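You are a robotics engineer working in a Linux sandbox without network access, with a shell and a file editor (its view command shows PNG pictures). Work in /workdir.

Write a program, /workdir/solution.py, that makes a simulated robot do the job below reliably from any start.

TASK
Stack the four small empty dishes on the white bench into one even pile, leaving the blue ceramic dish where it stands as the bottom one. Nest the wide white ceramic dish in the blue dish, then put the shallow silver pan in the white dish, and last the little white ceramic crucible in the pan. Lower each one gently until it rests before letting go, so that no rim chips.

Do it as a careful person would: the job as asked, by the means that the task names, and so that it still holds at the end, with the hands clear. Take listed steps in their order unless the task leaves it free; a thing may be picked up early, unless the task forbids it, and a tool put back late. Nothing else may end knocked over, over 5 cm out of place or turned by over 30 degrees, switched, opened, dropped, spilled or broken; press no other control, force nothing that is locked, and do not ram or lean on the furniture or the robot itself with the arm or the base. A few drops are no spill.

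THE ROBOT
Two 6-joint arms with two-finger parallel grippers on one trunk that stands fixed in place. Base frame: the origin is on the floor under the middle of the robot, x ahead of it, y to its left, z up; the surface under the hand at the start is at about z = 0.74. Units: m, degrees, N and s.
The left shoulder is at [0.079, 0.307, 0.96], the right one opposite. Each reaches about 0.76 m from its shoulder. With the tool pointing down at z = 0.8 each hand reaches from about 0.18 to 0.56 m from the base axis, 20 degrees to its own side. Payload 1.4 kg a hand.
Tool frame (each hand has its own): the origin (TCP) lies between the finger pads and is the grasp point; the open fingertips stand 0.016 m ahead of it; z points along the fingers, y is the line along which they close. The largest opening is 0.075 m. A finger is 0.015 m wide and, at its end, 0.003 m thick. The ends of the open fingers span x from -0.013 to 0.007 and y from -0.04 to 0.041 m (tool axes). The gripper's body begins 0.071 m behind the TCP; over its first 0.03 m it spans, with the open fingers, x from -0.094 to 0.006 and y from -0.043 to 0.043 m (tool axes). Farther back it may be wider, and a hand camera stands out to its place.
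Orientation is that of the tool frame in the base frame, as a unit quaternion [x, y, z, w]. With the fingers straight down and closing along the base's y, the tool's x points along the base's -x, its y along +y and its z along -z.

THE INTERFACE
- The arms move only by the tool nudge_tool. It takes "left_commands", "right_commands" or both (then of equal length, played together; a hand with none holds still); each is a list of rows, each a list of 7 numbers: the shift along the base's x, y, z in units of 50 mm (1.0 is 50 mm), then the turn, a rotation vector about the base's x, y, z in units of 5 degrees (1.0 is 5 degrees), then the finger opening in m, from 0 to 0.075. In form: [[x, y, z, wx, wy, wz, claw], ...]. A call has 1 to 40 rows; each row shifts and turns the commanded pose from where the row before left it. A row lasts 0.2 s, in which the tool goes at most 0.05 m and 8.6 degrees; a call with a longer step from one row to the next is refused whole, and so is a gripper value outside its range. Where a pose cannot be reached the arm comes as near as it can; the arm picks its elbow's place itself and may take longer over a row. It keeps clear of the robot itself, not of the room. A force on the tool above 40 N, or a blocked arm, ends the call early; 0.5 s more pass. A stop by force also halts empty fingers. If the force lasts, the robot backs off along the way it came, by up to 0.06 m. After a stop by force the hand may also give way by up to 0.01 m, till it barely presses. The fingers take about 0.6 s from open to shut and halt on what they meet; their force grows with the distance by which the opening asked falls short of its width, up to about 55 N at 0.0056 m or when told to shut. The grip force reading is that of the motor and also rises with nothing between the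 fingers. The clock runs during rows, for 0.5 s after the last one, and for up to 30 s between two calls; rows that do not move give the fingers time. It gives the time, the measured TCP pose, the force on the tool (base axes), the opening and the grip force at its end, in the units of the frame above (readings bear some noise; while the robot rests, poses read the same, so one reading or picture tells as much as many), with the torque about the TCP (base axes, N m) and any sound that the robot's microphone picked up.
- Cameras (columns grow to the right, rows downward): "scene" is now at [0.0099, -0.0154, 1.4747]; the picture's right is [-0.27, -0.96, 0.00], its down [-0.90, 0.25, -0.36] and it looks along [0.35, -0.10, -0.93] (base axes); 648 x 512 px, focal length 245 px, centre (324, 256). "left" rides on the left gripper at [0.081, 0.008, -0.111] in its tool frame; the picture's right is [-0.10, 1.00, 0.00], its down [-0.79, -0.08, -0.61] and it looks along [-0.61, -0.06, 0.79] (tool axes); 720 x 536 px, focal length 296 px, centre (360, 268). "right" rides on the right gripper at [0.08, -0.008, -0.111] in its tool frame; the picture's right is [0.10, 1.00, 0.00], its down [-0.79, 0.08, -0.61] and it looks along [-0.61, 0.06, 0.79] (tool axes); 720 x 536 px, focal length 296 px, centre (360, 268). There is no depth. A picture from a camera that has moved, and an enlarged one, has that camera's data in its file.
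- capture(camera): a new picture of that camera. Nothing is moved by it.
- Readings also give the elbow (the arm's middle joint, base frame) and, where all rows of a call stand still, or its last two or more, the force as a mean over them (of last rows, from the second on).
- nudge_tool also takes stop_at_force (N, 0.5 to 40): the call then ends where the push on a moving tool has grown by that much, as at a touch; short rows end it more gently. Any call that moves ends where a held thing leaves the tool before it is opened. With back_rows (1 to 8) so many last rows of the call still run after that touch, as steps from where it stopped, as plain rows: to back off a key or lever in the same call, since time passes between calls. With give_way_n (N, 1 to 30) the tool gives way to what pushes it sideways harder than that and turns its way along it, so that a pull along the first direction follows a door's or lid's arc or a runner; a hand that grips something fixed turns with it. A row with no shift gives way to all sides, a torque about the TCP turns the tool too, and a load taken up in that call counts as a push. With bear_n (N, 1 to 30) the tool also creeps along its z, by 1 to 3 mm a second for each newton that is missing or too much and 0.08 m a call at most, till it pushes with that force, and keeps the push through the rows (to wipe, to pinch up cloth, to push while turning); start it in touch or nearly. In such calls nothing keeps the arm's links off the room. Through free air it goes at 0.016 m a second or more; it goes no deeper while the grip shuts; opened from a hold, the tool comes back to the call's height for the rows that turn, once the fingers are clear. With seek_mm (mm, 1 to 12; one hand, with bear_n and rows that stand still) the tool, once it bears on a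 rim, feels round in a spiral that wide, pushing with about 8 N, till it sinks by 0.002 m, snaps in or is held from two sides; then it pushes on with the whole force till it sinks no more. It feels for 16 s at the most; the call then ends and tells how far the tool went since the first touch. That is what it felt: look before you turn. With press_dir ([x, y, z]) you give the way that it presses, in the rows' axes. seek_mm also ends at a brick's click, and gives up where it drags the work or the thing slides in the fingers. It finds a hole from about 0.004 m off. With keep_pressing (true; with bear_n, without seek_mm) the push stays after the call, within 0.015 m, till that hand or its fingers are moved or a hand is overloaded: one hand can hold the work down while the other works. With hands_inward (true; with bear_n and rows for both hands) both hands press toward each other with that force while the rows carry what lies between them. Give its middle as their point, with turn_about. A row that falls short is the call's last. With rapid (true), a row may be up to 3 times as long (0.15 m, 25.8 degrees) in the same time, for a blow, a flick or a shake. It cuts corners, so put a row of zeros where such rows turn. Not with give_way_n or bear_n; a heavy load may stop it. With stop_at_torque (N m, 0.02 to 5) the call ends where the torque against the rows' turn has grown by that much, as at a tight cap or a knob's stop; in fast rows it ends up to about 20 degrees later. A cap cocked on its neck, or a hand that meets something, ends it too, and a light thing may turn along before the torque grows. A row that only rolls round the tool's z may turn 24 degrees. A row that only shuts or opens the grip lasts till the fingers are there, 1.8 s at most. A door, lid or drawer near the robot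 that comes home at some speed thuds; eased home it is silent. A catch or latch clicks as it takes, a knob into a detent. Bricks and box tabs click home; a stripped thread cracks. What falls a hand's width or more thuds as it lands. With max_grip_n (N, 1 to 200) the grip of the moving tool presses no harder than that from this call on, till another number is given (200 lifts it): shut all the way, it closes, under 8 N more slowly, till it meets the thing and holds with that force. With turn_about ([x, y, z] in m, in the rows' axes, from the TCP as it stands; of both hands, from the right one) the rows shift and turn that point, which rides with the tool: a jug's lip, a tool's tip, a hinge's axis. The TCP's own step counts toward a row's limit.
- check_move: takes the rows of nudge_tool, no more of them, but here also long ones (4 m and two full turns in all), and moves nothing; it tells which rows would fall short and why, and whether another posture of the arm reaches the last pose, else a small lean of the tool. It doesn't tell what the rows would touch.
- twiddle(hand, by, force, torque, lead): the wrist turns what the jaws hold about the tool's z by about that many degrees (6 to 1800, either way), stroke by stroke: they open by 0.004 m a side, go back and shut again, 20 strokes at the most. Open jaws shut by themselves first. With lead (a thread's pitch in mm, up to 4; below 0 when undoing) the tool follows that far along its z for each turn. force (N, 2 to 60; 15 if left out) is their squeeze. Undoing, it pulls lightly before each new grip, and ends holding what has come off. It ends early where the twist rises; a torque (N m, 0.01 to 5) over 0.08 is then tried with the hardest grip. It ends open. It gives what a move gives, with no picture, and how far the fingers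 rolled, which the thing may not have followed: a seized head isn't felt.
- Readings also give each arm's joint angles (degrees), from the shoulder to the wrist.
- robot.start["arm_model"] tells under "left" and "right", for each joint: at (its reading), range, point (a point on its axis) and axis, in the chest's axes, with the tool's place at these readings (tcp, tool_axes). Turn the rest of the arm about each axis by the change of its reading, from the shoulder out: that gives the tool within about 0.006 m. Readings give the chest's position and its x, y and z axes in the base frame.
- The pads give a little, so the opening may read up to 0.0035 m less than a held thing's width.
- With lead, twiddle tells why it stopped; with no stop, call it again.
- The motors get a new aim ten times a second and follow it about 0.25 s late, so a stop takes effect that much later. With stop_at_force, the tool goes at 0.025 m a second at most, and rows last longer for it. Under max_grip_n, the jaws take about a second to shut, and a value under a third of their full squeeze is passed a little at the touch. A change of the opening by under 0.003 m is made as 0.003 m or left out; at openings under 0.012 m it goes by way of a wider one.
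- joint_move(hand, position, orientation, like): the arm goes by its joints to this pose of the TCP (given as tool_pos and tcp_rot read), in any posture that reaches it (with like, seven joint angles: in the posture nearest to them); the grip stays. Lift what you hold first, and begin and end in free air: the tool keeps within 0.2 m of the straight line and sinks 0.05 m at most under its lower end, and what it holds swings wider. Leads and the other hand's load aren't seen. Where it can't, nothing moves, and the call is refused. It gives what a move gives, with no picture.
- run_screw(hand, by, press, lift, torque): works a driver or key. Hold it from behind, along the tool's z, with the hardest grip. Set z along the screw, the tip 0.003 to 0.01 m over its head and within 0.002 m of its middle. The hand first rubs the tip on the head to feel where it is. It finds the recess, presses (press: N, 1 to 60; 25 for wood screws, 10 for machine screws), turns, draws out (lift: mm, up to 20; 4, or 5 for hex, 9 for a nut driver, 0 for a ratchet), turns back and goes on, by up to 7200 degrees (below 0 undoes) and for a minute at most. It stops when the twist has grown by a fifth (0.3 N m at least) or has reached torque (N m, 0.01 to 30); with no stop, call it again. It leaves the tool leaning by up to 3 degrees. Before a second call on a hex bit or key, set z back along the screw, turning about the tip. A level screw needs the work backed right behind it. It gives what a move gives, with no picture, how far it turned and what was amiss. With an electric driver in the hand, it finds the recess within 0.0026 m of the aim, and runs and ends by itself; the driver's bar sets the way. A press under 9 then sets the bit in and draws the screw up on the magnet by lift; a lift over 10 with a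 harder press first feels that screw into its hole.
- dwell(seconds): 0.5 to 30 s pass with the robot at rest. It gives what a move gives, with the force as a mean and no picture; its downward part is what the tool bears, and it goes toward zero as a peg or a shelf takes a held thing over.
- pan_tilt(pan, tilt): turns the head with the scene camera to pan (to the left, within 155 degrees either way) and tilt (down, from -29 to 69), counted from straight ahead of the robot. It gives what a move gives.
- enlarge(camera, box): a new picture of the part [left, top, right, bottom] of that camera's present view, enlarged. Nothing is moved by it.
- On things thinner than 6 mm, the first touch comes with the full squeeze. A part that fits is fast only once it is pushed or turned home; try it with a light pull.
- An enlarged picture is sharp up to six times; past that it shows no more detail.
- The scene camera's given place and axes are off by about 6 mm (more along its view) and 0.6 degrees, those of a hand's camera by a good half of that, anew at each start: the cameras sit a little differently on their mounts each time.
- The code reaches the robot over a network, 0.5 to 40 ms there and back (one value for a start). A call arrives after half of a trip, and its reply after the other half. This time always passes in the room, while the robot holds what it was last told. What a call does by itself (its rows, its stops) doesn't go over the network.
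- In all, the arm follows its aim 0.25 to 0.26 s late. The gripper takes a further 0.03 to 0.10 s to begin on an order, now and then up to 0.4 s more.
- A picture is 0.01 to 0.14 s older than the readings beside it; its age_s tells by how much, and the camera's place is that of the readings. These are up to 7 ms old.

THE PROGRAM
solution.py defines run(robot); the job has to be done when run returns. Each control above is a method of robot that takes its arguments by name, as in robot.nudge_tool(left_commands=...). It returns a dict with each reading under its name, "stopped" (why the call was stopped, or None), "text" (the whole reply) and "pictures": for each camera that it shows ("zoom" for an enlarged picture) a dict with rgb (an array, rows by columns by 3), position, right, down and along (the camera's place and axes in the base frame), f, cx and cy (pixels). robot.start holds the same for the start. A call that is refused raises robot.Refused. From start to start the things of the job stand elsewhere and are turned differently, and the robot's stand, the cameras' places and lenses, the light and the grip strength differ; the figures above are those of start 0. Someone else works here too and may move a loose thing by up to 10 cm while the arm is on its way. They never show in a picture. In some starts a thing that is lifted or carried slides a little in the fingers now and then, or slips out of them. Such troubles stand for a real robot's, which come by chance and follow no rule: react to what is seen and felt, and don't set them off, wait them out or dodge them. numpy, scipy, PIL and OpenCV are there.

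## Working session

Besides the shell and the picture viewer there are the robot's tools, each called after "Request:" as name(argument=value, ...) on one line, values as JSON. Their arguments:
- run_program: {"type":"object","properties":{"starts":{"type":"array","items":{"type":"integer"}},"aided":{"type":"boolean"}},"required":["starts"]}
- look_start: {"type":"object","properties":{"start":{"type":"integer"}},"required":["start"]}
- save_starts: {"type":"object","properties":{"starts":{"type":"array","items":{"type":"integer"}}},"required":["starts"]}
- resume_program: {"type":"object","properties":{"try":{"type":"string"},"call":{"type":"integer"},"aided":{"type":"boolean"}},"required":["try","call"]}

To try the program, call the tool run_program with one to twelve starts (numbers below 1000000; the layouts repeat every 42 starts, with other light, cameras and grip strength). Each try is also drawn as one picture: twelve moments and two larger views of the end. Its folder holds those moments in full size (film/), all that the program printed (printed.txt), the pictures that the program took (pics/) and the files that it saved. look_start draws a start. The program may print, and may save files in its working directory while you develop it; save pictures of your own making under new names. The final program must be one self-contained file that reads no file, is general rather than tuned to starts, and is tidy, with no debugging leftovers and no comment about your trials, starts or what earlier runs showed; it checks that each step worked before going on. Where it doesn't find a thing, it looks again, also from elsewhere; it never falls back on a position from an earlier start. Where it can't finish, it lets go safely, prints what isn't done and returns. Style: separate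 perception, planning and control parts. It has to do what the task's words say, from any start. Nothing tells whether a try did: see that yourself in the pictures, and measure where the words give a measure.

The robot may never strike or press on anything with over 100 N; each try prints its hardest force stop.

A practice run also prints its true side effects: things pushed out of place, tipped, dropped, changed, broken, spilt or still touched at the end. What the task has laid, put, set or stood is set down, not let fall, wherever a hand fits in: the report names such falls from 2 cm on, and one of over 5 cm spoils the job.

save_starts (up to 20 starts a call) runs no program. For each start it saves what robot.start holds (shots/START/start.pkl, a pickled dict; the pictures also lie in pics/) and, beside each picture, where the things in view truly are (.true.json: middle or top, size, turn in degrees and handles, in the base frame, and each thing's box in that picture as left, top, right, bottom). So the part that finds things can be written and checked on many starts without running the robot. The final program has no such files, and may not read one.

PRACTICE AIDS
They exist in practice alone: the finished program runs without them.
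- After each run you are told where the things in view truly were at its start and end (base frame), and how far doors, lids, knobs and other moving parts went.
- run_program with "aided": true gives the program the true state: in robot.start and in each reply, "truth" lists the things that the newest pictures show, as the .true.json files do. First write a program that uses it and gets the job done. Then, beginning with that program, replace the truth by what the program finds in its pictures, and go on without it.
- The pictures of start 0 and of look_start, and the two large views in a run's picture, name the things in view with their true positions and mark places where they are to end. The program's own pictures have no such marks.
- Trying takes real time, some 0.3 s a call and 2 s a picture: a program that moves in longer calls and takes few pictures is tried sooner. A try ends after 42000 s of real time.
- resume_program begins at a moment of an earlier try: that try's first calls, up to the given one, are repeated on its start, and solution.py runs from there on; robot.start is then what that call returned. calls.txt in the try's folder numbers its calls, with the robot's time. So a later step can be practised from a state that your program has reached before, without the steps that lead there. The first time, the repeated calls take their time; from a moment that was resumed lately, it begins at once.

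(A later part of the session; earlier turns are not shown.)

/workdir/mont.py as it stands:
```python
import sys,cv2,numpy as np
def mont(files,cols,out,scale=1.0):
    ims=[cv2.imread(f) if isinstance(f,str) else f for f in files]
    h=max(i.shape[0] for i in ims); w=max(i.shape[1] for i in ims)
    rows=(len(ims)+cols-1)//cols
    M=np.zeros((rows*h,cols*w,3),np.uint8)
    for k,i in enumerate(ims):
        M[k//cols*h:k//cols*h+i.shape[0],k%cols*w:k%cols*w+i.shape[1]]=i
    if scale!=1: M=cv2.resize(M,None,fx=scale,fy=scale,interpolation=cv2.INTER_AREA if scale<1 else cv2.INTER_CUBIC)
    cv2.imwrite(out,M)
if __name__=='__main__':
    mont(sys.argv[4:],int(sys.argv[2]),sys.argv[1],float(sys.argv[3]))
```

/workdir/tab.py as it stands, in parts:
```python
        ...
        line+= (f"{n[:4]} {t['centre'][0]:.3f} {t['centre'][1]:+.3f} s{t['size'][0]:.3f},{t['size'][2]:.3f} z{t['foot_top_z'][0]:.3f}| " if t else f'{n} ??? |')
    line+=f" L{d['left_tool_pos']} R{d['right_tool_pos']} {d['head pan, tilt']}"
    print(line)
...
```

View /workdir/v/a.png

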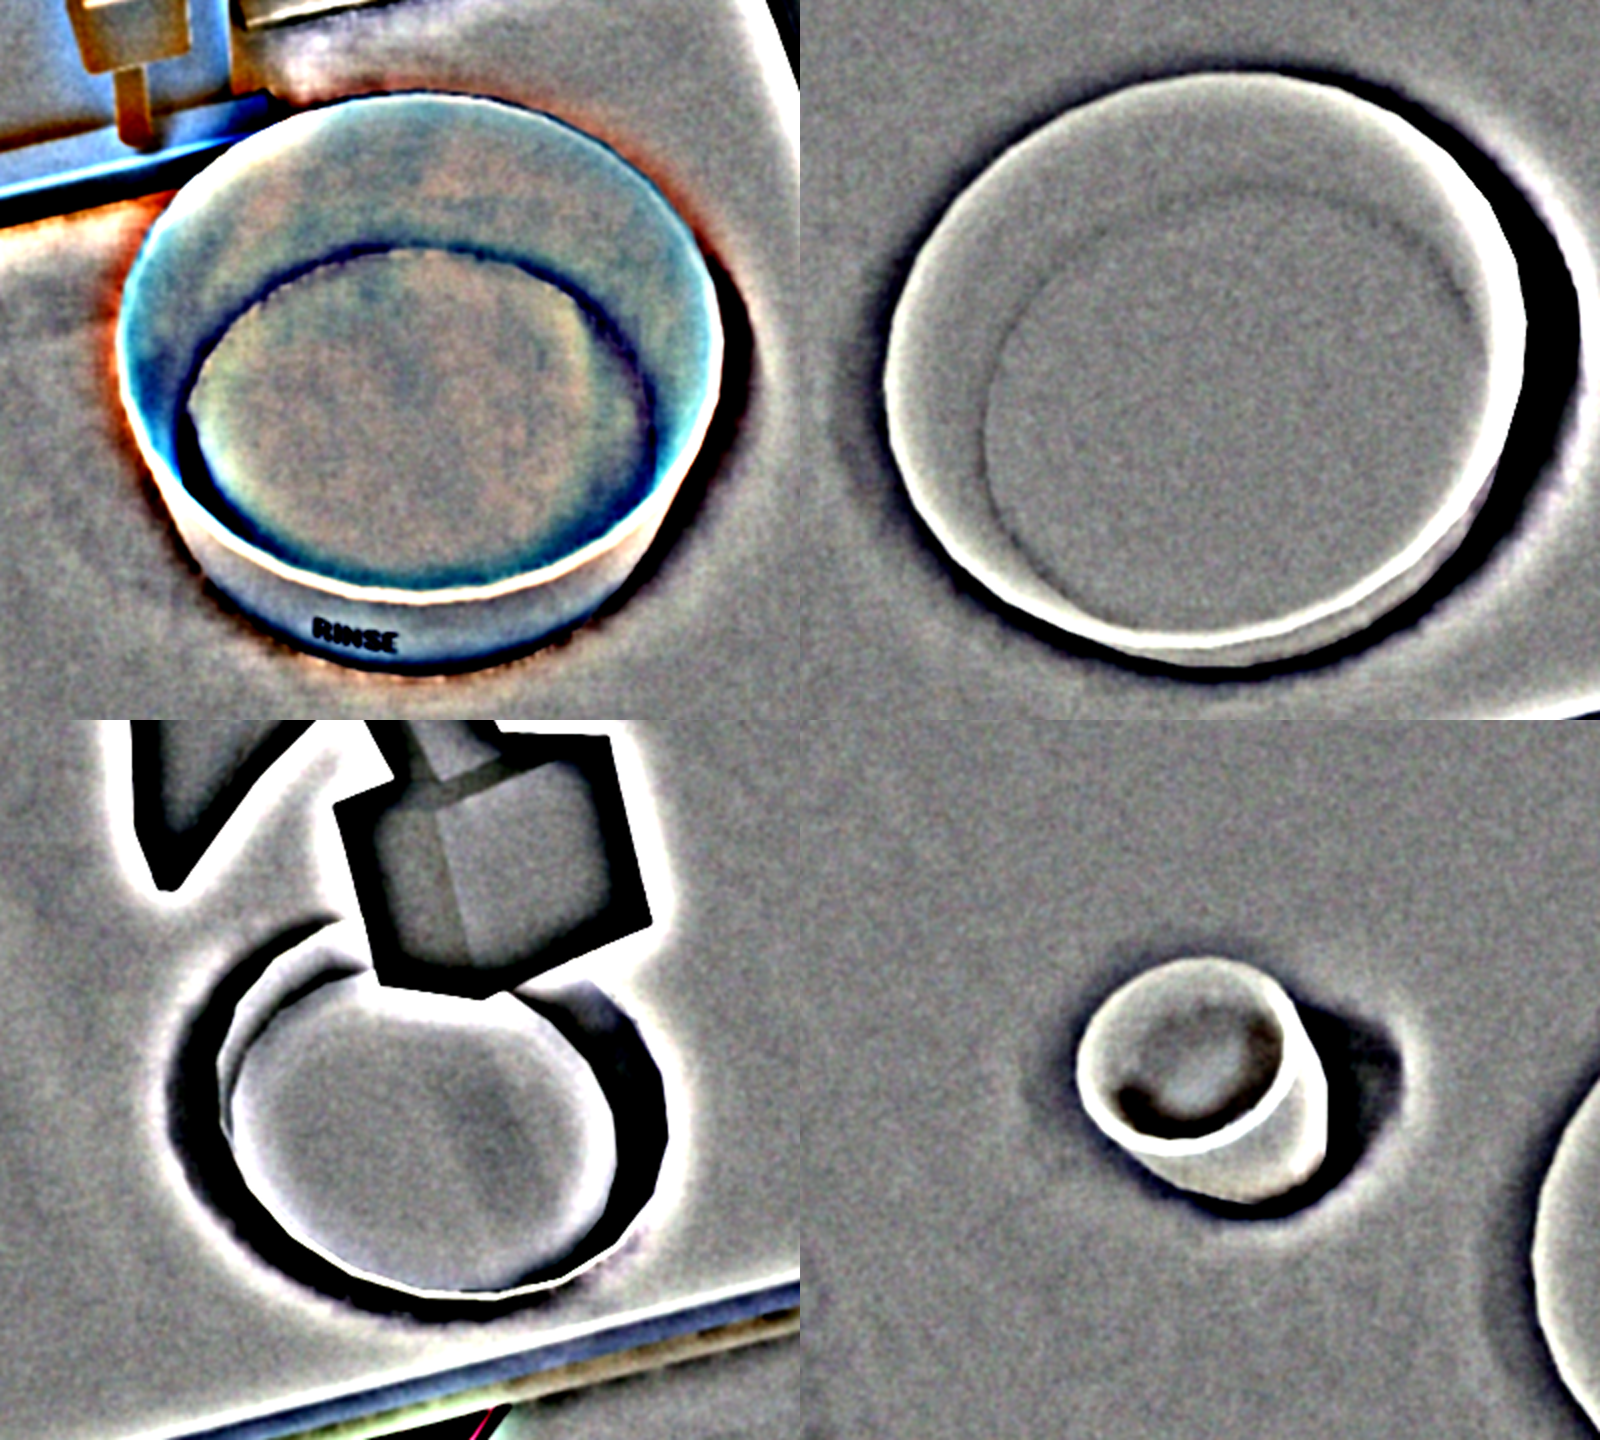

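```bash
cd /workdir; cat > kin.py <<'E'
import numpy as np
from scipy.spatial.transform import Rotation as Rot
UP=np.array([0,0,1.0])
def unit(v): v=np.asarray(v,float); return v/np.linalg.norm(v)
def rotm(w):
    w=np.asarray(w,float); t=np.linalg.norm(w)
    if t<1e-12: return np.eye(3)
    x,y,z=w/t; K=np.array([[0,-z,y],[z,0,-x],[-y,x,0]])
    return np.eye(3)+np.sin(t)*K+(1-np.cos(t))*K@K
def rotv(R): return Rot.from_matrix(R).as_rotvec()
class Kin:
    def __init__(s,m,chest):
        k=[i for i,a in enumerate(m['axis']) if np.linalg.norm(a)>.5]
        s.k=k
        s.at=np.radians(m['at'])[k]; s.rng=np.radians(m['range'])[k]
        s.pt=np.array(m['point'])[k]+chest; s.ax=np.array([unit(m['axis'][i]) for i in k])
        s.p0=np.array(m['tcp'])+chest; s.R0=Rot.from_matrix(np.array(m['tool_axes']).T).as_matrix()
    def fk(s,q):
        R=np.eye(3); t=np.zeros(3); P=[];A=[]
        for i in range(6):
            P.append(R@s.pt[i]+t); A.append(R@s.ax[i])
            Ri=rotm(s.ax[i]*(q[i]-s.at[i]))
            t=t+R@(s.pt[i]-Ri@s.pt[i]); R=R@Ri
        return R@s.p0+t,R@s.R0,np.array(P),np.array(A)
    def ik(s,p,R,q=None):
        q=s.at.copy() if q is None else q.copy()
        for it in range(60):
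            p1,R1,P,A=s.fk(q)
            e=np.r_[p-p1,0.2*rotv(R@R1.T)]
            if np.linalg.norm(e)<2e-4: return q,True
            J=np.r_[np.cross(A,p1-P).T,0.2*A.T]
            d=J.T@np.linalg.solve(J@J.T+1e-4*np.eye(6),e)
            q=np.clip(q+d*min(1,0.4/np.abs(d).max()),s.rng[:,0],s.rng[:,1])
        return q,False
    def margin(s,q): return np.degrees(np.minimum(q-s.rng[:,0],s.rng[:,1]-q))
def rimR(az,flare,side):
    u=np.array([np.cos(az),np.sin(az),0]); z=np.sin(flare)*u-np.cos(flare)*UP
    y=side*(np.cos(flare)*u+np.sin(flare)*UP)
    return np.c_[np.cross(y,z),y,z],u
def bodyR(az,tilt):
    u=np.array([np.cos(az),np.sin(az),0]); z=np.sin(tilt)*u-np.cos(tilt)*UP
    y=np.cross(UP,u)
    return np.c_[np.cross(y,z),y,z],u
E
cat > reach.py <<'E'
from kin import *
import json,pickle
np.set_printoptions(precision=0,suppress=True,linewidth=200)
for s in range(42):
    d=pickle.load(open(f'shots/{s}/start.pkl','rb'))
    T={}
    for c in ['scene','left','right']:
        for t in json.load(open(f'shots/{s}/pics/000_{c}.true.json'))['things']: T[t['name']]=t
    K={h:Kin(d['arm_model'][h],np.array(d['chest position'])) for h in['left','right']}
    def best(h,c,R,z,side):
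        b=(-1,0)
        sh=K[h].pt[0]; a0=np.arctan2(c[1]-sh[1],c[0]-sh[0])
        for da in np.radians([-40,-20,0,20]):
            if R>0.03:
                Rm,u=rimR(a0+da*-side,np.radians(18),side); p=np.array([c[0],c[1],z])-u*R
            else:
                Rm,u=bodyR(a0,np.radians(side)); p=np.array([c[0],c[1],z])
            m=[]
            for dz in(0,0.07):
                q,ok=K[h].ik(p+[0,0,dz],Rm); m.append(K[h].margin(q).min() if ok else -1)
            b=max(b,(min(m),np.degrees(da)))
            if R<0.03: break
        return b[0]
    B=T['rinsing dish']['centre']
    line=f'{s:2d} '
    for n,R,z0,z1,sides in[('etching dish',.062,.778,.8,(1,-1)),('weighing pan',.047,.762,.785,(1,-1)),('crucible',0,.77,.795,(25,40))]:
        c=T[n]['centre']
        line+=n[:4]+' '+' '.join(f"{h[0]}{sd:+d}:{min(best(h,c,R,z0,sd),best(h,B,R,z1,sd)):3.0f}" for h in K for sd in sides)+' | '
    ref=T.get('crosshead') 
    print(line, ref and ref['centre'][:2])
E
python3 reach.py
```

```text
 0 etch l+1: 32 l-1: 32 r+1: 50 r-1: 50 | weig l+1: -1 l-1: -1 r+1: 44 r-1: 44 | cruc l+25: -1 l+40: 43 r+25: -1 r+40: 35 |  [0.642, -0.335]
 1 etch l+1: 33 l-1: 33 r+1:  9 r-1:  9 | weig l+1: -1 l-1: -1 r+1: 40 r-1: 40 | cruc l+25: -1 l+40: 31 r+25: -1 r+40: 38 |  [0.692, -0.135]
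 2 etch l+1: 33 l-1: 33 r+1:  9 r-1:  9 | weig l+1: -1 l-1: -1 r+1: 46 r-1: 46 | cruc l+25: -1 l+40: 61 r+25: -1 r+40: -1 |  None
 3 etch l+1: 32 l-1: 32 r+1: 33 r-1: 33 | weig l+1: -1 l-1: -1 r+1: 33 r-1: 33 | cruc l+25: -1 l+40: 41 r+25: -1 r+40: -1 |  None
 4 etch l+1: -1 l-1: -1 r+1: 44 r-1: 44 | weig l+1: -1 l-1: -1 r+1: 45 r-1: 45 | cruc l+25: -1 l+40: -1 r+25: 28 r+40: 62 |  [0.692, -0.285]
 5 etch l+1: 33 l-1: 33 r+1: 28 r-1: 28 | weig l+1: -1 l-1: -1 r+1: 52 r-1: 52 | cruc l+25: -1 l+40: 39 r+25: -1 r+40: -1 |  None
 6 etch l+1: 26 l-1: 26 r+1: 49 r-1: 49 | weig l+1: -1 l-1: -1 r+1: 40 r-1: 40 | cruc l+25: -1 l+40: 24 r+25: -1 r+40: 17 |  [0.642, -0.285]
 7 etch l+1: -1 l-1: -1 r+1: 37 r-1: 37 | weig l+1: -1 l-1: -1 r+1: 46 r-1: 46 | cruc l+25: -1 l+40: -1 r+25: -1 r+40: -1 |  None
 8 etch l+1: -1 l-1: -1 r+1: 44 r-1: 44 | weig l+1: -1 l-1: -1 r+1: 45 r-1: 45 | cruc l+25: -1 l+40: -1 r+25: 39 r+40: 64 |  None
 9 etch l+1: 33 l-1: 33 r+1: 24 r-1: 24 | weig l+1: -1 l-1: -1 r+1: 51 r-1: 51 | cruc l+25: -1 l+40: 40 r+25: -1 r+40: -1 |  None
10 etch l+1: -1 l-1: -1 r+1: 50 r-1: 50 | weig l+1: -1 l-1: -1 r+1: 53 r-1: 53 | cruc l+25: -1 l+40: -1 r+25: 37 r+40: 60 |  None
11 etch l+1: 33 l-1: 33 r+1: 33 r-1: 33 | weig l+1: -1 l-1: -1 r+1: 53 r-1: 53 | cruc l+25: -1 l+40: 59 r+25: -1 r+40: -1 |  None
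12 etch l+1: -1 l-1: -1 r+1: 44 r-1: 44 | weig l+1: -1 l-1: -1 r+1: 51 r-1: 51 | cruc l+25: -1 l+40: -1 r+25: -1 r+40: -1 |  None
13 etch l+1: -1 l-1: -1 r+1: 46 r-1: 46 | weig l+1: -1 l-1: -1 r+1: 48 r-1: 48 | cruc l+25: -1 l+40: -1 r+25: -1 r+40: -1 |  None
14 etch l+1: 38 l-1: 38 r+1: -1 r-1: -1 | weig l+1: -1 l-1: -1 r+1: 33 r-1: 33 | cruc l+25: 36 l+40: 52 r+25: -1 r+40: -1 |  None
15 etch l+1: -1 l-1: -1 r+1: 47 r-1: 47 | weig l+1: -1 l-1: -1 r+1: 48 r-1: 48 | cruc l+25: -1 l+40: -1 r+25: 25 r+40: 61 |  None
16 etch l+1: -1 l-1: -1 r+1: 52 r-1: 52 | weig l+1: -1 l-1: -1 r+1: 54 r-1: 54 | cruc l+25: -1 l+40: -1 r+25: 46 r+40: 55 |  None
17 etch l+1: 44 l-1: 44 r+1: -1 r-1: -1 | weig l+1: -1 l-1: -1 r+1: 37 r-1: 37 | cruc l+25: 45 l+40: 72 r+25: -1 r+40: -1 |  None
18 etch l+1: 34 l-1: 34 r+1: -1 r-1: -1 | weig l+1: -1 l-1: -1 r+1: 41 r-1: 41 | cruc l+25: -1 l+40: 64 r+25: -1 r+40: -1 |  None
19 etch l+1: 42 l-1: 42 r+1: -1 r-1: -1 | weig l+1: -1 l-1: -1 r+1: 34 r-1: 34 | cruc l+25: 43 l+40: 62 r+25: -1 r+40: -1 |  None
20 etch l+1: -1 l-1: -1 r+1: 46 r-1: 46 | weig l+1: -1 l-1: -1 r+1: 47 r-1: 47 | cruc l+25: -1 l+40: -1 r+25: 43 r+40: 67 |  None
21 etch l+1: 33 l-1: 33 r+1: 46 r-1: 46 | weig l+1: -1 l-1: -1 r+1: 54 r-1: 54 | cruc l+25: -1 l+40: 47 r+25: -1 r+40: 40 |  [0.642, -0.385]
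22 etch l+1: -1 l-1: -1 r+1: 42 r-1: 42 | weig l+1: -1 l-1: -1 r+1: 44 r-1: 44 | cruc l+25: -1 l+40: -1 r+25: -1 r+40: -1 |  [0.642, -0.335]
23 etch l+1: -1 l-1: -1 r+1: 36 r-1: 36 | weig l+1: -1 l-1: -1 r+1: 51 r-1: 51 | cruc l+25: -1 l+40: -1 r+25: 53 r+40: 65 |  None
24 etch l+1: -1 l-1: -1 r+1: 42 r-1: 42 | weig l+1: -1 l-1: -1 r+1: 42 r-1: 42 | cruc l+25: -1 l+40: -1 r+25: -1 r+40: -1 |  None
25 etch l+1: -1 l-1: -1 r+1: 33 r-1: 33 | weig l+1: -1 l-1: -1 r+1: 39 r-1: 39 | cruc l+25: -1 l+40: -1 r+25: -1 r+40: -1 |  None
26 etch l+1: 40 l-1: 40 r+1: -1 r-1: -1 | weig l+1: -1 l-1: -1 r+1: 40 r-1: 40 | cruc l+25: 39 l+40: 27 r+25: -1 r+40: -1 |  None
27 etch l+1: 26 l-1: 26 r+1: 33 r-1: 33 | weig l+1: -1 l-1: -1 r+1: 33 r-1: 33 | cruc l+25: -1 l+40: 26 r+25: -1 r+40: -1 |  None
28 etch l+1: 23 l-1: 23 r+1: 44 r-1: 44 | weig l+1: -1 l-1: -1 r+1: 51 r-1: 51 | cruc l+25: -1 l+40: -1 r+25: -1 r+40: -1 |  None
29 etch l+1: 33 l-1: 33 r+1: -1 r-1: -1 | weig l+1: 33 l-1: 33 r+1: -1 r-1: -1 | cruc l+25: -1 l+40: 61 r+25: -1 r+40: -1 |  None
30 etch l+1: -1 l-1: -1 r+1: 45 r-1: 45 | weig l+1: -1 l-1: -1 r+1: 45 r-1: 45 | cruc l+25: -1 l+40: -1 r+25: 47 r+40: 63 |  None
31 etch l+1: -1 l-1: -1 r+1: 33 r-1: 33 | weig l+1: -1 l-1: -1 r+1: 38 r-1: 39 | cruc l+25: -1 l+40: -1 r+25: 54 r+40: 63 |  None
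32 etch l+1: -1 l-1: -1 r+1: 48 r-1: 48 | weig l+1: -1 l-1: -1 r+1: 49 r-1: 49 | cruc l+25: -1 l+40: -1 r+25: -1 r+40: 54 |  None
33 etch l+1: 39 l-1: 39 r+1: -1 r-1: -1 | weig l+1: 30 l-1: 30 r+1: 33 r-1: 33 | cruc l+25: 37 l+40: 52 r+25: -1 r+40: -1 |  None
34 etch l+1: 51 l-1: 51 r+1: -1 r-1: -1 | weig l+1: -1 l-1: -1 r+1: 27 r-1: 27 | cruc l+25: 55 l+40: 60 r+25: -1 r+40: -1 |  None
35 etch l+1: 40 l-1: 40 r+1: 29 r-1: 29 | weig l+1: -1 l-1: -1 r+1: 48 r-1: 48 | cruc l+25: 38 l+40: 63 r+25: -1 r+40: -1 |  None
36 etch l+1: 37 l-1: 37 r+1: 33 r-1: 33 | weig l+1: -1 l-1: -1 r+1: 37 r-1: 37 | cruc l+25: 33 l+40: 42 r+25: -1 r+40: -1 |  None
37 etch l+1: -1 l-1: -1 r+1: 38 r-1: 38 | weig l+1: -1 l-1: -1 r+1: 47 r-1: 47 | cruc l+25: -1 l+40: -1 r+25: -1 r+40: -1 |  None
38 etch l+1: -1 l-1: -1 r+1: 46 r-1: 46 | weig l+1: -1 l-1: -1 r+1: 47 r-1: 47 | cruc l+25: -1 l+40: -1 r+25: -1 r+40: -1 |  None
39 etch l+1:  9 l-1:  9 r+1: 47 r-1: 47 | weig l+1: -1 l-1: -1 r+1: 44 r-1: 44 | cruc l+25: -1 l+40: -1 r+25: -1 r+40: -1 |  None
40 etch l+1: -1 l-1: -1 r+1: 45 r-1: 46 | weig l+1: -1 l-1: -1 r+1: 49 r-1: 49 | cruc l+25: -1 l+40: -1 r+25: -1 r+40: 40 |  None
41 etch l+1: 21 l-1: 21 r+1: 46 r-1: 46 | weig l+1: -1 l-1: -1 r+1: 54 r-1: 54 | cruc l+25: -1 l+40: -1 r+25: -1 r+40: 36 |  [0.692, -0.335]
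```

```bash
cd /workdir; cat > dev.py <<'E'
import numpy as np, pickle
from kin import *
np.set_printoptions(precision=4,suppress=True,linewidth=200)
def proj(p,X):
    d=np.array(X)-p['position']; z=d@p['along']
    return np.stack([p['cx']+p['f']*(d@p['right'])/z, p['cy']+p['f']*(d@p['down'])/z],-1)
class Dev:
    def __init__(s,robot):
        s.r=robot; s.last=robot.start; s.log=[]; s.n=0
        s.truth={}
        s.upd(robot.start)
        s.cmd={h:s.pose(h) for h in('left','right')}
        s.open={h:s.last[h+'_width'] for h in s.cmd}
    def upd(s,r):
        if 'left_tool_pos' in r: s.last=r
        for t in r.get('truth',[]): s.truth[t['name']]=t
    def call(s,name,tag='',**k):
        r=getattr(s.r,name)(**k); s.n+=1; s.upd(r)
        s.log.append(dict(n=s.n,name=name,tag=tag,read={a:b for a,b in s.last.items() if a not in('pictures','text','truth','arm_model')},truth={n:t for n,t in s.truth.items() if 'size' in t},cmd=dict(s.cmd)))
        if r['stopped']: print('STOPPED',r['stopped'])
        return r
    def save(s): pickle.dump(s.log,open('log.pkl','wb'))
    def pose(s,h): return np.array(s.last[h+'_tool_pos']),Rot.from_quat(s.last[h+'_tcp_rot']).as_matrix()
    def rows(s,h,p,R,w,v=0.03,va=7):
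        p0,R0=s.cmd[h]; d=p-p0; a=np.degrees(rotv(R@R0.T))
        n=int(max(1,np.ceil(np.linalg.norm(d)/v),np.ceil(np.linalg.norm(a)/va)))
        s.cmd[h]=(np.array(p),R)
        return [[*map(float,d/n/0.05),*map(float,a/n/5),float(min(w,0.075))] for _ in range(n)]
    def go(s,h,p=None,R=None,w=None,v=0.03,hold=0,**k):
        p=s.cmd[h][0] if p is None else np.array(p); R=s.cmd[h][1] if R is None else R
        if w is not None: s.open[h]=w
        rows=s.rows(h,p,R,s.open[h],v)+[[0]*6+[float(min(s.open[h],.075))]]*hold
        for i in range(0,len(rows),40): r=s.call('nudge_tool',**{h+'_commands':rows[i:i+40]},**k)
        return r
    def by(s,h,d,**k): return s.go(h,s.cmd[h][0]+np.array(d),**k)
    def rep(s,h,tag=''):
        p,R=s.pose(h); c,Rc=s.cmd[h]
        print(f"{s.n:3d} {tag} t={s.last['t']} p={p} err={np.round((p-c)*1000,1)} rerr={np.round(np.degrees(rotv(R@Rc.T)),1)} F={s.last[h+'_ft_force']} w={s.last[h+'_width']} g={s.last[h+'_grip_force']}")
    def zoom(s,cam,pic,X,half,tag=''):
        u,v=proj(pic,X); H,W=pic['rgb'].shape[:2]; hw=half*W/H
        return s.call('enlarge',tag,camera=cam,box=[int(max(0,u-hw)),int(max(0,v-half)),int(min(W,u+hw)),int(min(H,v+half))])['pictures']['zoom']
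    def cap(s,cam,tag=''): return s.call('capture',tag,camera=cam)['pictures'][cam]
E
cat > solution.py <<'E'
import sys; sys.path.insert(0,'/workdir')
from dev import *
def run(robot):
    D=Dev(robot)
    R0,_=bodyR(0,0)
    D.go('left',[0.2,0.45,1.0],R0); D.rep('left')
    D.go('right',[0.2,-0.45,1.0],R0); D.rep('right')
    D.call('pan_tilt',pan=0,tilt=55)
    sc=D.cap('scene')
    for y in(0.35,0,-0.35): D.zoom('scene',sc,[0.5,y,0.76],70)
    W=np.array(D.truth['etching dish']['centre']); h='right'
    az=np.arctan2(W[1]+.3,W[0]-.06)
    R,u=rimR(az-np.radians(20),np.radians(18),1)
    g=np.array([W[0],W[1],0.771])-u*0.058
    D.go(h,[0.3,-0.2,0.93],R,w=0.03); D.rep(h)
    for dz in(0.12,0.07,0.04):
        D.go(h,g+[0,0,dz],R); D.rep(h,'dz'); p=D.cap(h)
    D.zoom('scene',sc,g+[0,0,0.04],45)
    for ax in(2,0,1):
      for sg in(1,-1):
        for i in range(6):
            d=np.zeros(3); d[ax]=sg*0.0015
            D.by(h,d); D.rep(h,f'{ax}{sg:+d}')
        D.cap(h)
    for w in(0.075,0.02,0.0,0.006,0.008,0.012):
        D.go(h,w=w,hold=3); D.rep(h,f'w{w}'); D.cap(h)
    D.save()
E
```

```text
(no output)
```

Request:
run_program(starts=[21], aided=true)

```text
start 21: the program ran to its end; ended at 48 s after 69 calls; force stops 0; side effects: none; picture: runs/006_start21/film.png
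truly, at the start (base frame, m): etching dish middle [0.494, 0.019, 0.755], turned 123.0 degrees; rinsing dish middle [0.469, -0.165, 0.76], turned -33.0 degrees; weighing pan middle [0.472, -0.324, 0.748], turned 133.0 degrees; crucible middle [0.473, 0.18, 0.76], turned -20.0 degrees; lower grip lever middle [0.592, -0.281, 0.872], turned to 0.0 degrees (shut 0.0, open 55.0); sanding disc middle [0.635, 0.395, 0.965], turned to 0.0 degrees (shut 0.0, open 360.0); upper left grip jaw middle [0.638, -0.364, 0.995], slid to 0.0 (shut 0.0, open 0.003); upper right grip jaw middle [0.638, -0.395, 0.995], slid to 0.0 (shut 0.0, open 0.003); upper grip lever middle [0.592, -0.478, 0.922], turned to 0.0 degrees (shut 0.0, open 55.0); crosshead middle [0.642, -0.385, 1.219], slid to -0.0 (shut 0.0, open 0.28); belt tension lever middle [0.692, 0.205, 0.944], turned to -0.0 degrees (shut 0.0, open 40.0)
truly, at the end (base frame, m): etching dish middle [0.494, 0.019, 0.755], turned 123.0 degrees; rinsing dish middle [0.469, -0.165, 0.76], turned -33.0 degrees; weighing pan middle [0.472, -0.324, 0.748], turned 133.0 degrees; crucible middle [0.473, 0.18, 0.76], turned -20.0 degrees; lower grip lever middle [0.592, -0.281, 0.872], turned to 0.0 degrees (shut 0.0, open 55.0); belt tension lever middle [0.692, 0.205, 0.944], turned to -0.0 degrees (shut 0.0, open 40.0); lower left grip jaw middle [0.638, -0.364, 0.859], slid to 0.0 (shut 0.0, open 0.003); sanding disc middle [0.635, 0.395, 0.965], turned to 0.0 degrees (shut 0.0, open 360.0); lower right grip jaw middle [0.638, -0.395, 0.859], slid to 0.0 (shut 0.0, open 0.003)
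truly, parts that move: lower grip lever turns from 0 (shut) to 55 (open) degrees: 0 at the start, 0 to 0 on the way, 0 at the end; sanding disc turns from 0 (shut) to 360 (open) degrees: 0 at the start, 0 to 0 on the way, 0 at the end; upper left grip jaw slides from 0 (shut) to 3 (open) mm: 0 at the start, 0 to 0 on the way, 0 at the end; upper right grip jaw slides from 0 (shut) to 3 (open) mm: 0 at the start, 0 to 0 on the way, 0 at the end; upper grip lever turns from 0 (shut) to 55 (open) degrees: 0 at the start, 0 to 0 on the way, 0 at the end; crosshead slides from 0 (shut) to 280 (open) mm: -0 at the start, -0 to -0 on the way, -0 at the end; belt tension lever turns from 0 (shut) to 40 (open) degrees: -0 at the start, -0 to -0 on the way, -0 at the end; lower left grip jaw slides from 0 (shut) to 3 (open) mm: 0 at the start, 0 to 0 on the way, 0 at the end
[1.4 2.3 3. ] rerr=[ 0.5 -0.2  0.5] F=[1.7, 0.3, 2.8] w=0.0296 g=0.0
 40 0-1 t=28.5 p=[0.442  0.0029 0.8115] err=[0.7 0.2 0.5] rerr=[0.3 0.1 0.4] F=[2.5, 2.4, 0.8] w=0.0296 g=0.0
 41 0-1 t=29.2 p=[0.4418 0.0029 0.8114] err=[2.  0.2 0.4] rerr=[0.2 0.2 0.4] F=[3.2, 2.4, 0.5] w=0.0296 g=0.0
 42 0-1 t=29.9 p=[0.4377 0.0008 0.8076] err=[-0.6 -1.9 -3.4] rerr=[-0.   0.6  0.4] F=[2.1, 0.8, 0.1] w=0.0296 g=0.2
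 44 1+1 t=30.7 p=[0.4377 0.001  0.8076] err=[-0.6 -3.2 -3.4] rerr=[-0.   0.6  0.4] F=[0.9, 0.0, 0.2] w=0.0296 g=0.1
 45 1+1 t=31.5 p=[0.437  0.0023 0.8073] err=[-1.3 -3.4 -3.7] rerr=[-0.   0.6  0.4] F=[-1.8, -3.2, -0.7] w=0.0296 g=0.0
 46 1+1 t=32.2 p=[0.4373 0.0039 0.8087] err=[-1.  -3.3 -2.3] rerr=[0.1 0.6 0.4] F=[-1.7, -1.8, 0.7] w=0.0296 g=0.1
 47 1+1 t=33.0 p=[0.4393 0.0072 0.8111] err=[ 1.  -1.5  0.1] rerr=[0.4 0.1 0.2] F=[-3.6, -4.3, 0.6] w=0.0296 g=0.1
 48 1+1 t=33.7 p=[0.4391 0.0082 0.8117] err=[ 0.8 -2.   0.7] rerr=[0.6 0.1 0.4] F=[-3.0, -3.3, 0.0] w=0.0296 g=0.1
 49 1+1 t=34.5 p=[0.439  0.0109 0.8136] err=[ 0.7 -0.8  2.6] rerr=[ 0.6 -0.1  0.4] F=[-3.4, -3.2, 0.0] w=0.0296 g=0.1
 51 1-1 t=35.3 p=[0.4391 0.0107 0.8136] err=[0.8 0.5 2.6] rerr=[ 0.6 -0.1  0.4] F=[0.4, -0.8, 0.8] w=0.0296 g=0.0
 52 1-1 t=36.0 p=[0.4396 0.01   0.8136] err=[1.3 1.3 2.6] rerr=[ 0.5 -0.2  0.2] F=[1.5, 0.6, 0.5] w=0.0296 g=0.0
 53 1-1 t=36.8 p=[0.4382 0.0084 0.812 ] err=[-0.1  1.2  1. ] rerr=[0.3 0.1 0.3] F=[-1.1, -0.6, 0.3] w=0.0296 g=0.1
 54 1-1 t=37.5 p=[0.4384 0.0071 0.8114] err=[0.1 1.4 0.4] rerr=[0.2 0.2 0.2] F=[1.6, 3.1, -0.4] w=0.0296 g=0.0
 55 1-1 t=38.3 p=[0.4372 0.0058 0.8098] err=[-1.1  1.6 -1.2] rerr=[0.  0.3 0.2] F=[3.5, 2.5, -0.1] w=0.0296 g=0.0
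 56 1-1 t=39.0 p=[0.4364 0.0036 0.8077] err=[-1.9  0.9 -3.3] rerr=[-0.1  0.6  0.1] F=[2.8, 2.7, -0.9] w=0.0296 g=0.0
 58 w0.075 t=40.6 p=[0.4363 0.0036 0.8078] err=[-2.   0.9 -3.2] rerr=[-0.1  0.6  0.2] F=[1.4, 0.9, -1.0] w=0.0745 g=0.1
 60 w0.02 t=42.4 p=[0.4366 0.0035 0.8078] err=[-1.7  0.8 -3.2] rerr=[-0.1  0.5  0.1] F=[1.9, 2.0, -0.8] w=0.0198 g=0.1
 62 w0.0 t=44.0 p=[0.4366 0.0034 0.8078] err=[-1.7  0.7 -3.2] rerr=[-0.1  0.5  0.1] F=[1.4, 0.7, -1.0] w=0.0 g=45.7
 64 w0.006 t=45.4 p=[0.4367 0.0033 0.8078] err=[-1.6  0.6 -3.2] rerr=[-0.1  0.5  0.1] F=[1.6, 1.1, -1.4] w=0.0061 g=0.0
 66 w0.008 t=46.8 p=[0.4367 0.0032 0.8078] err=[-1.6  0.5 -3.2] rerr=[-0.1  0.5  0.1] F=[1.0, 1.5, 0.6] w=0.008 g=0.1
 68 w0.012 t=48.2 p=[0.4367 0.0032 0.8078] err=[-1.6  0.5 -3.2] rerr=[-0.1  0.5  0.1] F=[2.5, 1.4, -1.3] w=0.0122 g=0.0
```

```bash
cd /workdir; head -34 runs/006_start21/printed.txt; ls runs/006_start21/pics/*.png | xargs -n1 basename | tr '\n' ' '; P=runs/006_start21/pics; python3 mont.py v/a.png 3 0.85 $P/004_scene.png $P/006_zoom.png $P/007_zoom.png $P/010_right.png $P/012_right.png $P/014_right.png $P/015_zoom.png $P/059_right.png $P/063_right.png
```

```text
  1  t=1.4 p=[0.202  0.451  0.9995] err=[ 2.   1.  -0.5] rerr=[0.8 0.  0.5] F=[2.7, 1.6, 1.8] w=0.0749 g=0.1
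  2  t=3.5 p=[ 0.2004 -0.4495  0.9991] err=[ 0.4  0.5 -0.9] rerr=[-0.5  0.  -0.1] F=[-4.2, 4.4, -3.9] w=0.0749 g=0.0
  8  t=7.6 p=[ 0.2992 -0.2005  0.9315] err=[-0.8 -0.5  1.5] rerr=[ 0.4 -0.2  0.3] F=[-2.4, -0.1, -1.6] w=0.0296 g=0.0
  9 dz t=10.0 p=[ 0.4386 -0.0002  0.8956] err=[ 0.3 -2.9  4.6] rerr=[ 0.5 -0.2  0.2] F=[-7.1, -5.5, -0.9] w=0.0296 g=0.0
 11 dz t=11.0 p=[0.4411 0.0004 0.8483] err=[ 2.8 -2.3  7.3] rerr=[ 0.7 -0.3  0.1] F=[0.9, 0.5, 3.6] w=0.0296 g=0.0
 13 dz t=11.8 p=[0.44   0.0004 0.8181] err=[ 1.7 -2.3  7.1] rerr=[ 0.6 -0.2  0.1] F=[-0.8, -0.1, 2.4] w=0.0296 g=0.1
 16 2+1 t=12.6 p=[0.4392 0.0011 0.8182] err=[ 0.9 -1.6  5.7] rerr=[ 0.5 -0.2  0.2] F=[-0.7, -0.8, 0.7] w=0.0296 g=0.0
 17 2+1 t=13.4 p=[0.4393 0.0011 0.8182] err=[ 1.  -1.6  4.2] rerr=[ 0.5 -0.2  0.2] F=[-1.7, -1.5, 1.5] w=0.0296 g=0.1
 18 2+1 t=14.1 p=[0.4387 0.0014 0.8183] err=[ 0.4 -1.3  2.8] rerr=[ 0.5 -0.2  0.2] F=[-2.7, -1.9, 0.8] w=0.0296 g=0.0
 19 2+1 t=14.8 p=[0.4383 0.0009 0.8181] err=[-0.  -1.8  1.1] rerr=[0.4 0.1 0.2] F=[-3.3, -2.3, -0.4] w=0.0296 g=0.0
 20 2+1 t=15.6 p=[0.4374 0.0007 0.8182] err=[-0.9 -2.  -0.3] rerr=[0.4 0.2 0.3] F=[-0.6, -1.2, -0.5] w=0.0296 g=0.1
 21 2+1 t=16.3 p=[0.4384 0.0008 0.8195] err=[ 0.1 -1.9 -0.5] rerr=[0.4 0.2 0.3] F=[2.2, 1.3, -1.9] w=0.0296 g=0.0
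 23 2-1 t=17.1 p=[0.438  0.0013 0.8193] err=[-0.3 -1.4  0.8] rerr=[0.4 0.2 0.3] F=[-0.5, -0.7, 0.6] w=0.0296 g=0.0
 24 2-1 t=17.9 p=[0.4381 0.0012 0.8191] err=[-0.2 -1.5  2.1] rerr=[0.4 0.2 0.3] F=[-1.3, -0.6, 1.4] w=0.0296 g=0.0
 25 2-1 t=18.6 p=[0.4381 0.0012 0.8189] err=[-0.2 -1.5  3.4] rerr=[0.2 0.2 0.3] F=[-2.4, -2.2, 0.4] w=0.0296 g=0.0
 26 2-1 t=19.4 p=[0.4382 0.0014 0.8187] err=[-0.1 -1.3  4.7] rerr=[0.4 0.2 0.4] F=[-2.3, -2.1, 1.5] w=0.0296 g=0.1
 27 2-1 t=20.1 p=[0.4399 0.0028 0.8193] err=[1.6 0.1 6.8] rerr=[ 0.6 -0.2  0.4] F=[0.3, 0.2, 2.1] w=0.0296 g=0.0
 28 2-1 t=20.9 p=[0.4399 0.003  0.8185] err=[1.6 0.3 7.5] rerr=[ 0.5 -0.3  0.3] F=[0.4, 0.0, 1.2] w=0.0296 g=0.1
 30 0+1 t=21.7 p=[0.4395 0.0024 0.8157] err=[-0.3 -0.3  4.7] rerr=[ 0.4 -0.1  0.3] F=[-1.9, -1.8, 1.3] w=0.0296 g=0.0
 31 0+1 t=22.4 p=[0.4393 0.0017 0.8141] err=[-2.  -1.   3.1] rerr=[0.3 0.1 0.3] F=[-3.0, -2.4, 1.0] w=0.0296 g=0.0
 32 0+1 t=23.2 p=[0.4405 0.0016 0.8134] err=[-2.3 -1.1  2.4] rerr=[0.3 0.1 0.3] F=[-6.2, -5.0, 0.8] w=0.0296 g=0.1
 33 0+1 t=23.9 p=[0.4428 0.0022 0.8133] err=[-1.5 -0.5  2.3] rerr=[0.4 0.1 0.2] F=[-4.9, -3.8, 0.6] w=0.0296 g=0.1
 34 0+1 t=24.7 p=[0.4438 0.0026 0.8132] err=[-2.  -0.1  2.2] rerr=[ 0.4 -0.1  0.2] F=[-3.5, -2.6, 0.3] w=0.0296 g=0.1
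 35 0+1 t=25.4 p=[0.4456 0.0032 0.8138] err=[-1.7  0.5  2.8] rerr=[ 0.5 -0.3  0.3] F=[-4.7, -1.9, 0.5] w=0.0296 g=0.1
 37 0-1 t=26.2 p=[0.4455 0.0034 0.814 ] err=[-0.3  0.7  3. ] rerr=[ 0.5 -0.3  0.3] F=[-0.5, -0.8, 0.7] w=0.0296 g=0.0
 38 0-1 t=27.0 p=[0.4454 0.0035 0.814 ] err=[1.1 0.8 3. ] rerr=[ 0.5 -0.3  0.3] F=[-1.0, -0.5, -0.2] w=0.0296 g=0.2
 39 0-1 t=27.7 p=[0.4442 0.005  0.814 ] err=[1.4 2.3 3. ] rerr=[ 0.5 -0.2  0.5] F=[1.7, 0.3, 2.8] w=0.0296 g=0.0
 40 0-1 t=28.5 p=[0.442  0.0029 0.8115] err=[0.7 0.2 0.5] rerr=[0.3 0.1 0.4] F=[2.5, 2.4, 0.8] w=0.0296 g=0.0
 41 0-1 t=29.2 p=[0.4418 0.0029 0.8114] err=[2.  0.2 0.4] rerr=[0.2 0.2 0.4] F=[3.2, 2.4, 0.5] w=0.0296 g=0.0
 42 0-1 t=29.9 p=[0.4377 0.0008 0.8076] err=[-0.6 -1.9 -3.4] rerr=[-0.   0.6  0.4] F=[2.1, 0.8, 0.1] w=0.0296 g=0.2
 44 1+1 t=30.7 p=[0.4377 0.001  0.8076] err=[-0.6 -3.2 -3.4] rerr=[-0.   0.6  0.4] F=[0.9, 0.0, 0.2] w=0.0296 g=0.1
 45 1+1 t=31.5 p=[0.437  0.0023 0.8073] err=[-1.3 -3.4 -3.7] rerr=[-0.   0.6  0.4] F=[-1.8, -3.2, -0.7] w=0.0296 g=0.0
 46 1+1 t=32.2 p=[0.4373 0.0039 0.8087] err=[-1.  -3.3 -2.3] rerr=[0.1 0.6 0.4] F=[-1.7, -1.8, 0.7] w=0.0296 g=0.1
 47 1+1 t=33.0 p=[0.4393 0.0072 0.8111] err=[ 1.  -1.5  0.1] rerr=[0.4 0.1 0.2] F=[-3.6, -4.3, 0.6] w=0.0296 g=0.1
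000_left.png 000_right.png 000_scene.png 004_scene.png 005_zoom.png 006_zoom.png 007_zoom.png 011_right.png 013_right.png 015_right.png 016_zoom.png 024_right.png 032_right.png 039_right.png 047_right.png 055_right.png 063_right.png 065_right.png 068_right.png 070_right.png 072_right.png 074_right.png 077_right.png [ WARN:0@0.032] global loadsave.cpp:275 findDecoder imread_('runs/006_start21/pics/010_right.png'): can't open/read file: check file path/integrity
[ WARN:0@0.032] global loadsave.cpp:275 findDecoder imread_('runs/006_start21/pics/012_right.png'): can't open/read file: check file path/integrity
[ WARN:0@0.032] global loadsave.cpp:275 findDecoder imread_('runs/006_start21/pics/014_right.png'): can't open/read file: check file path/integrity
[ WARN:0@0.032] global loadsave.cpp:275 findDecoder imread_('runs/006_start21/pics/015_zoom.png'): can't open/read file: check file path/integrity
[ WARN:0@0.032] global loadsave.cpp:275 findDecoder imread_('runs/006_start21/pics/059_right.png'): can't open/read file: check file path/integrity
Traceback (most recent call last):
  File "/workdir/mont.py", line 12, in <module>
    mont(sys.argv[4:],int(sys.argv[2]),sys.argv[1],float(sys.argv[3]))
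    ~~~~^^^^^^^^^^^^^^^^^^^^^^^^^^^^^^^^^^^^^^^^^^^^^^^^^^^^^^^^^^^^^^
  File "/workdir/mont.py", line 4, in mont
    h=max(i.shape[0] for i in ims); w=max(i.shape[1] for i in ims)
  File "/workdir/mont.py", line 4, in <genexpr>
    h=max(i.shape[0] for i in ims); w=max(i.shape[1] for i in ims)
          ^^^^^^^
AttributeError: 'NoneType' object has no attribute 'shape'
```

View /workdir/v/a.png

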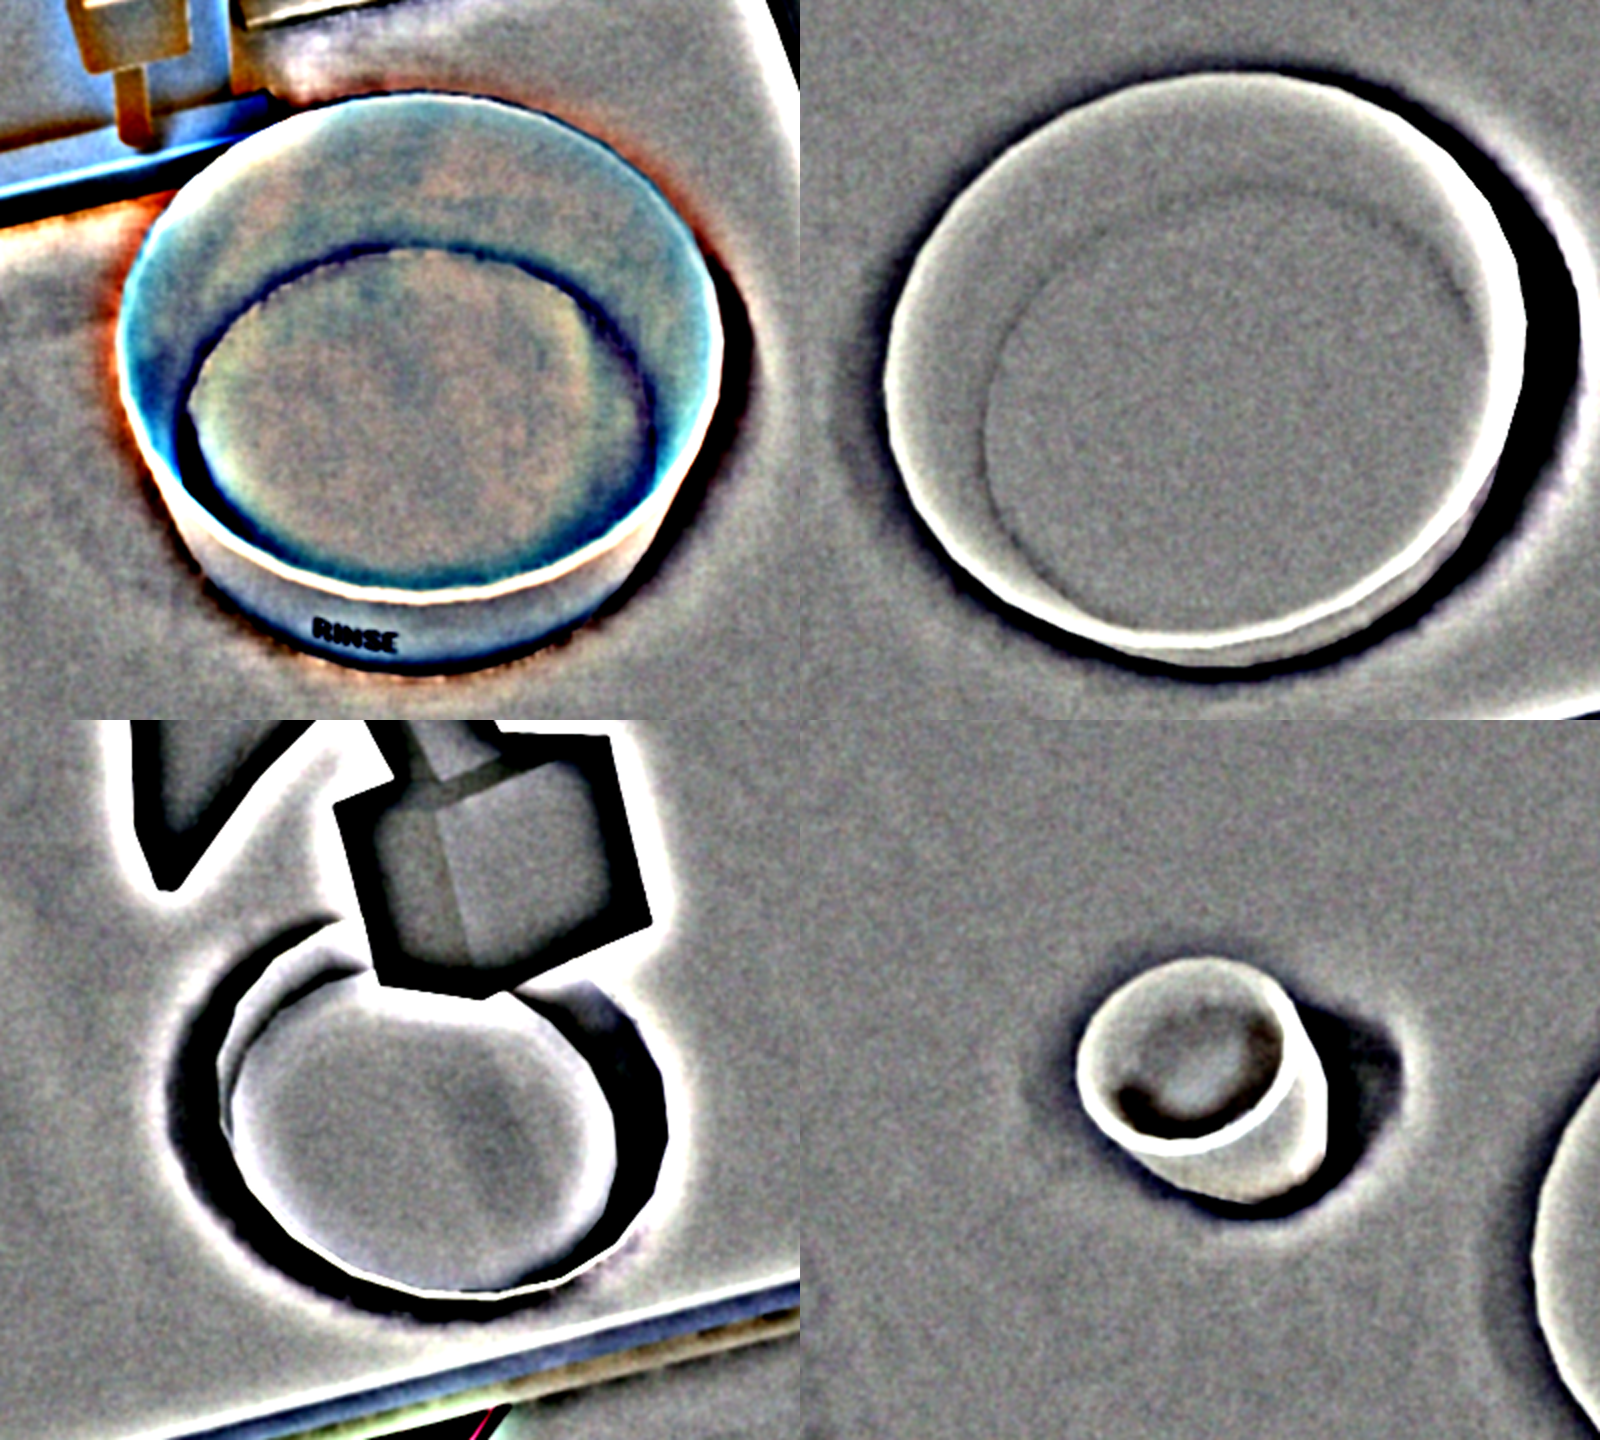

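```bash
cd /workdir; P=runs/006_start21/pics; python3 mont.py v/b.png 3 0.75 $P/004_scene.png $P/006_zoom.png $P/007_zoom.png $P/011_right.png $P/013_right.png $P/015_right.png $P/016_zoom.png $P/065_right.png $P/070_right.png; sed -n 7,24p runs/006_start21/calls.txt
```

```text
7 4.9 s enlarge
8 7.6 s nudge_tool
9 10.0 s nudge_tool
10 10.0 s capture
11 11.0 s nudge_tool
12 11.0 s capture
13 11.8 s nudge_tool
14 11.8 s capture
15 11.8 s enlarge
16 12.6 s nudge_tool
17 13.4 s nudge_tool
18 14.1 s nudge_tool
19 14.8 s nudge_tool
20 15.6 s nudge_tool
21 16.3 s nudge_tool
22 16.4 s capture
23 17.1 s nudge_tool
24 17.9 s nudge_tool
```

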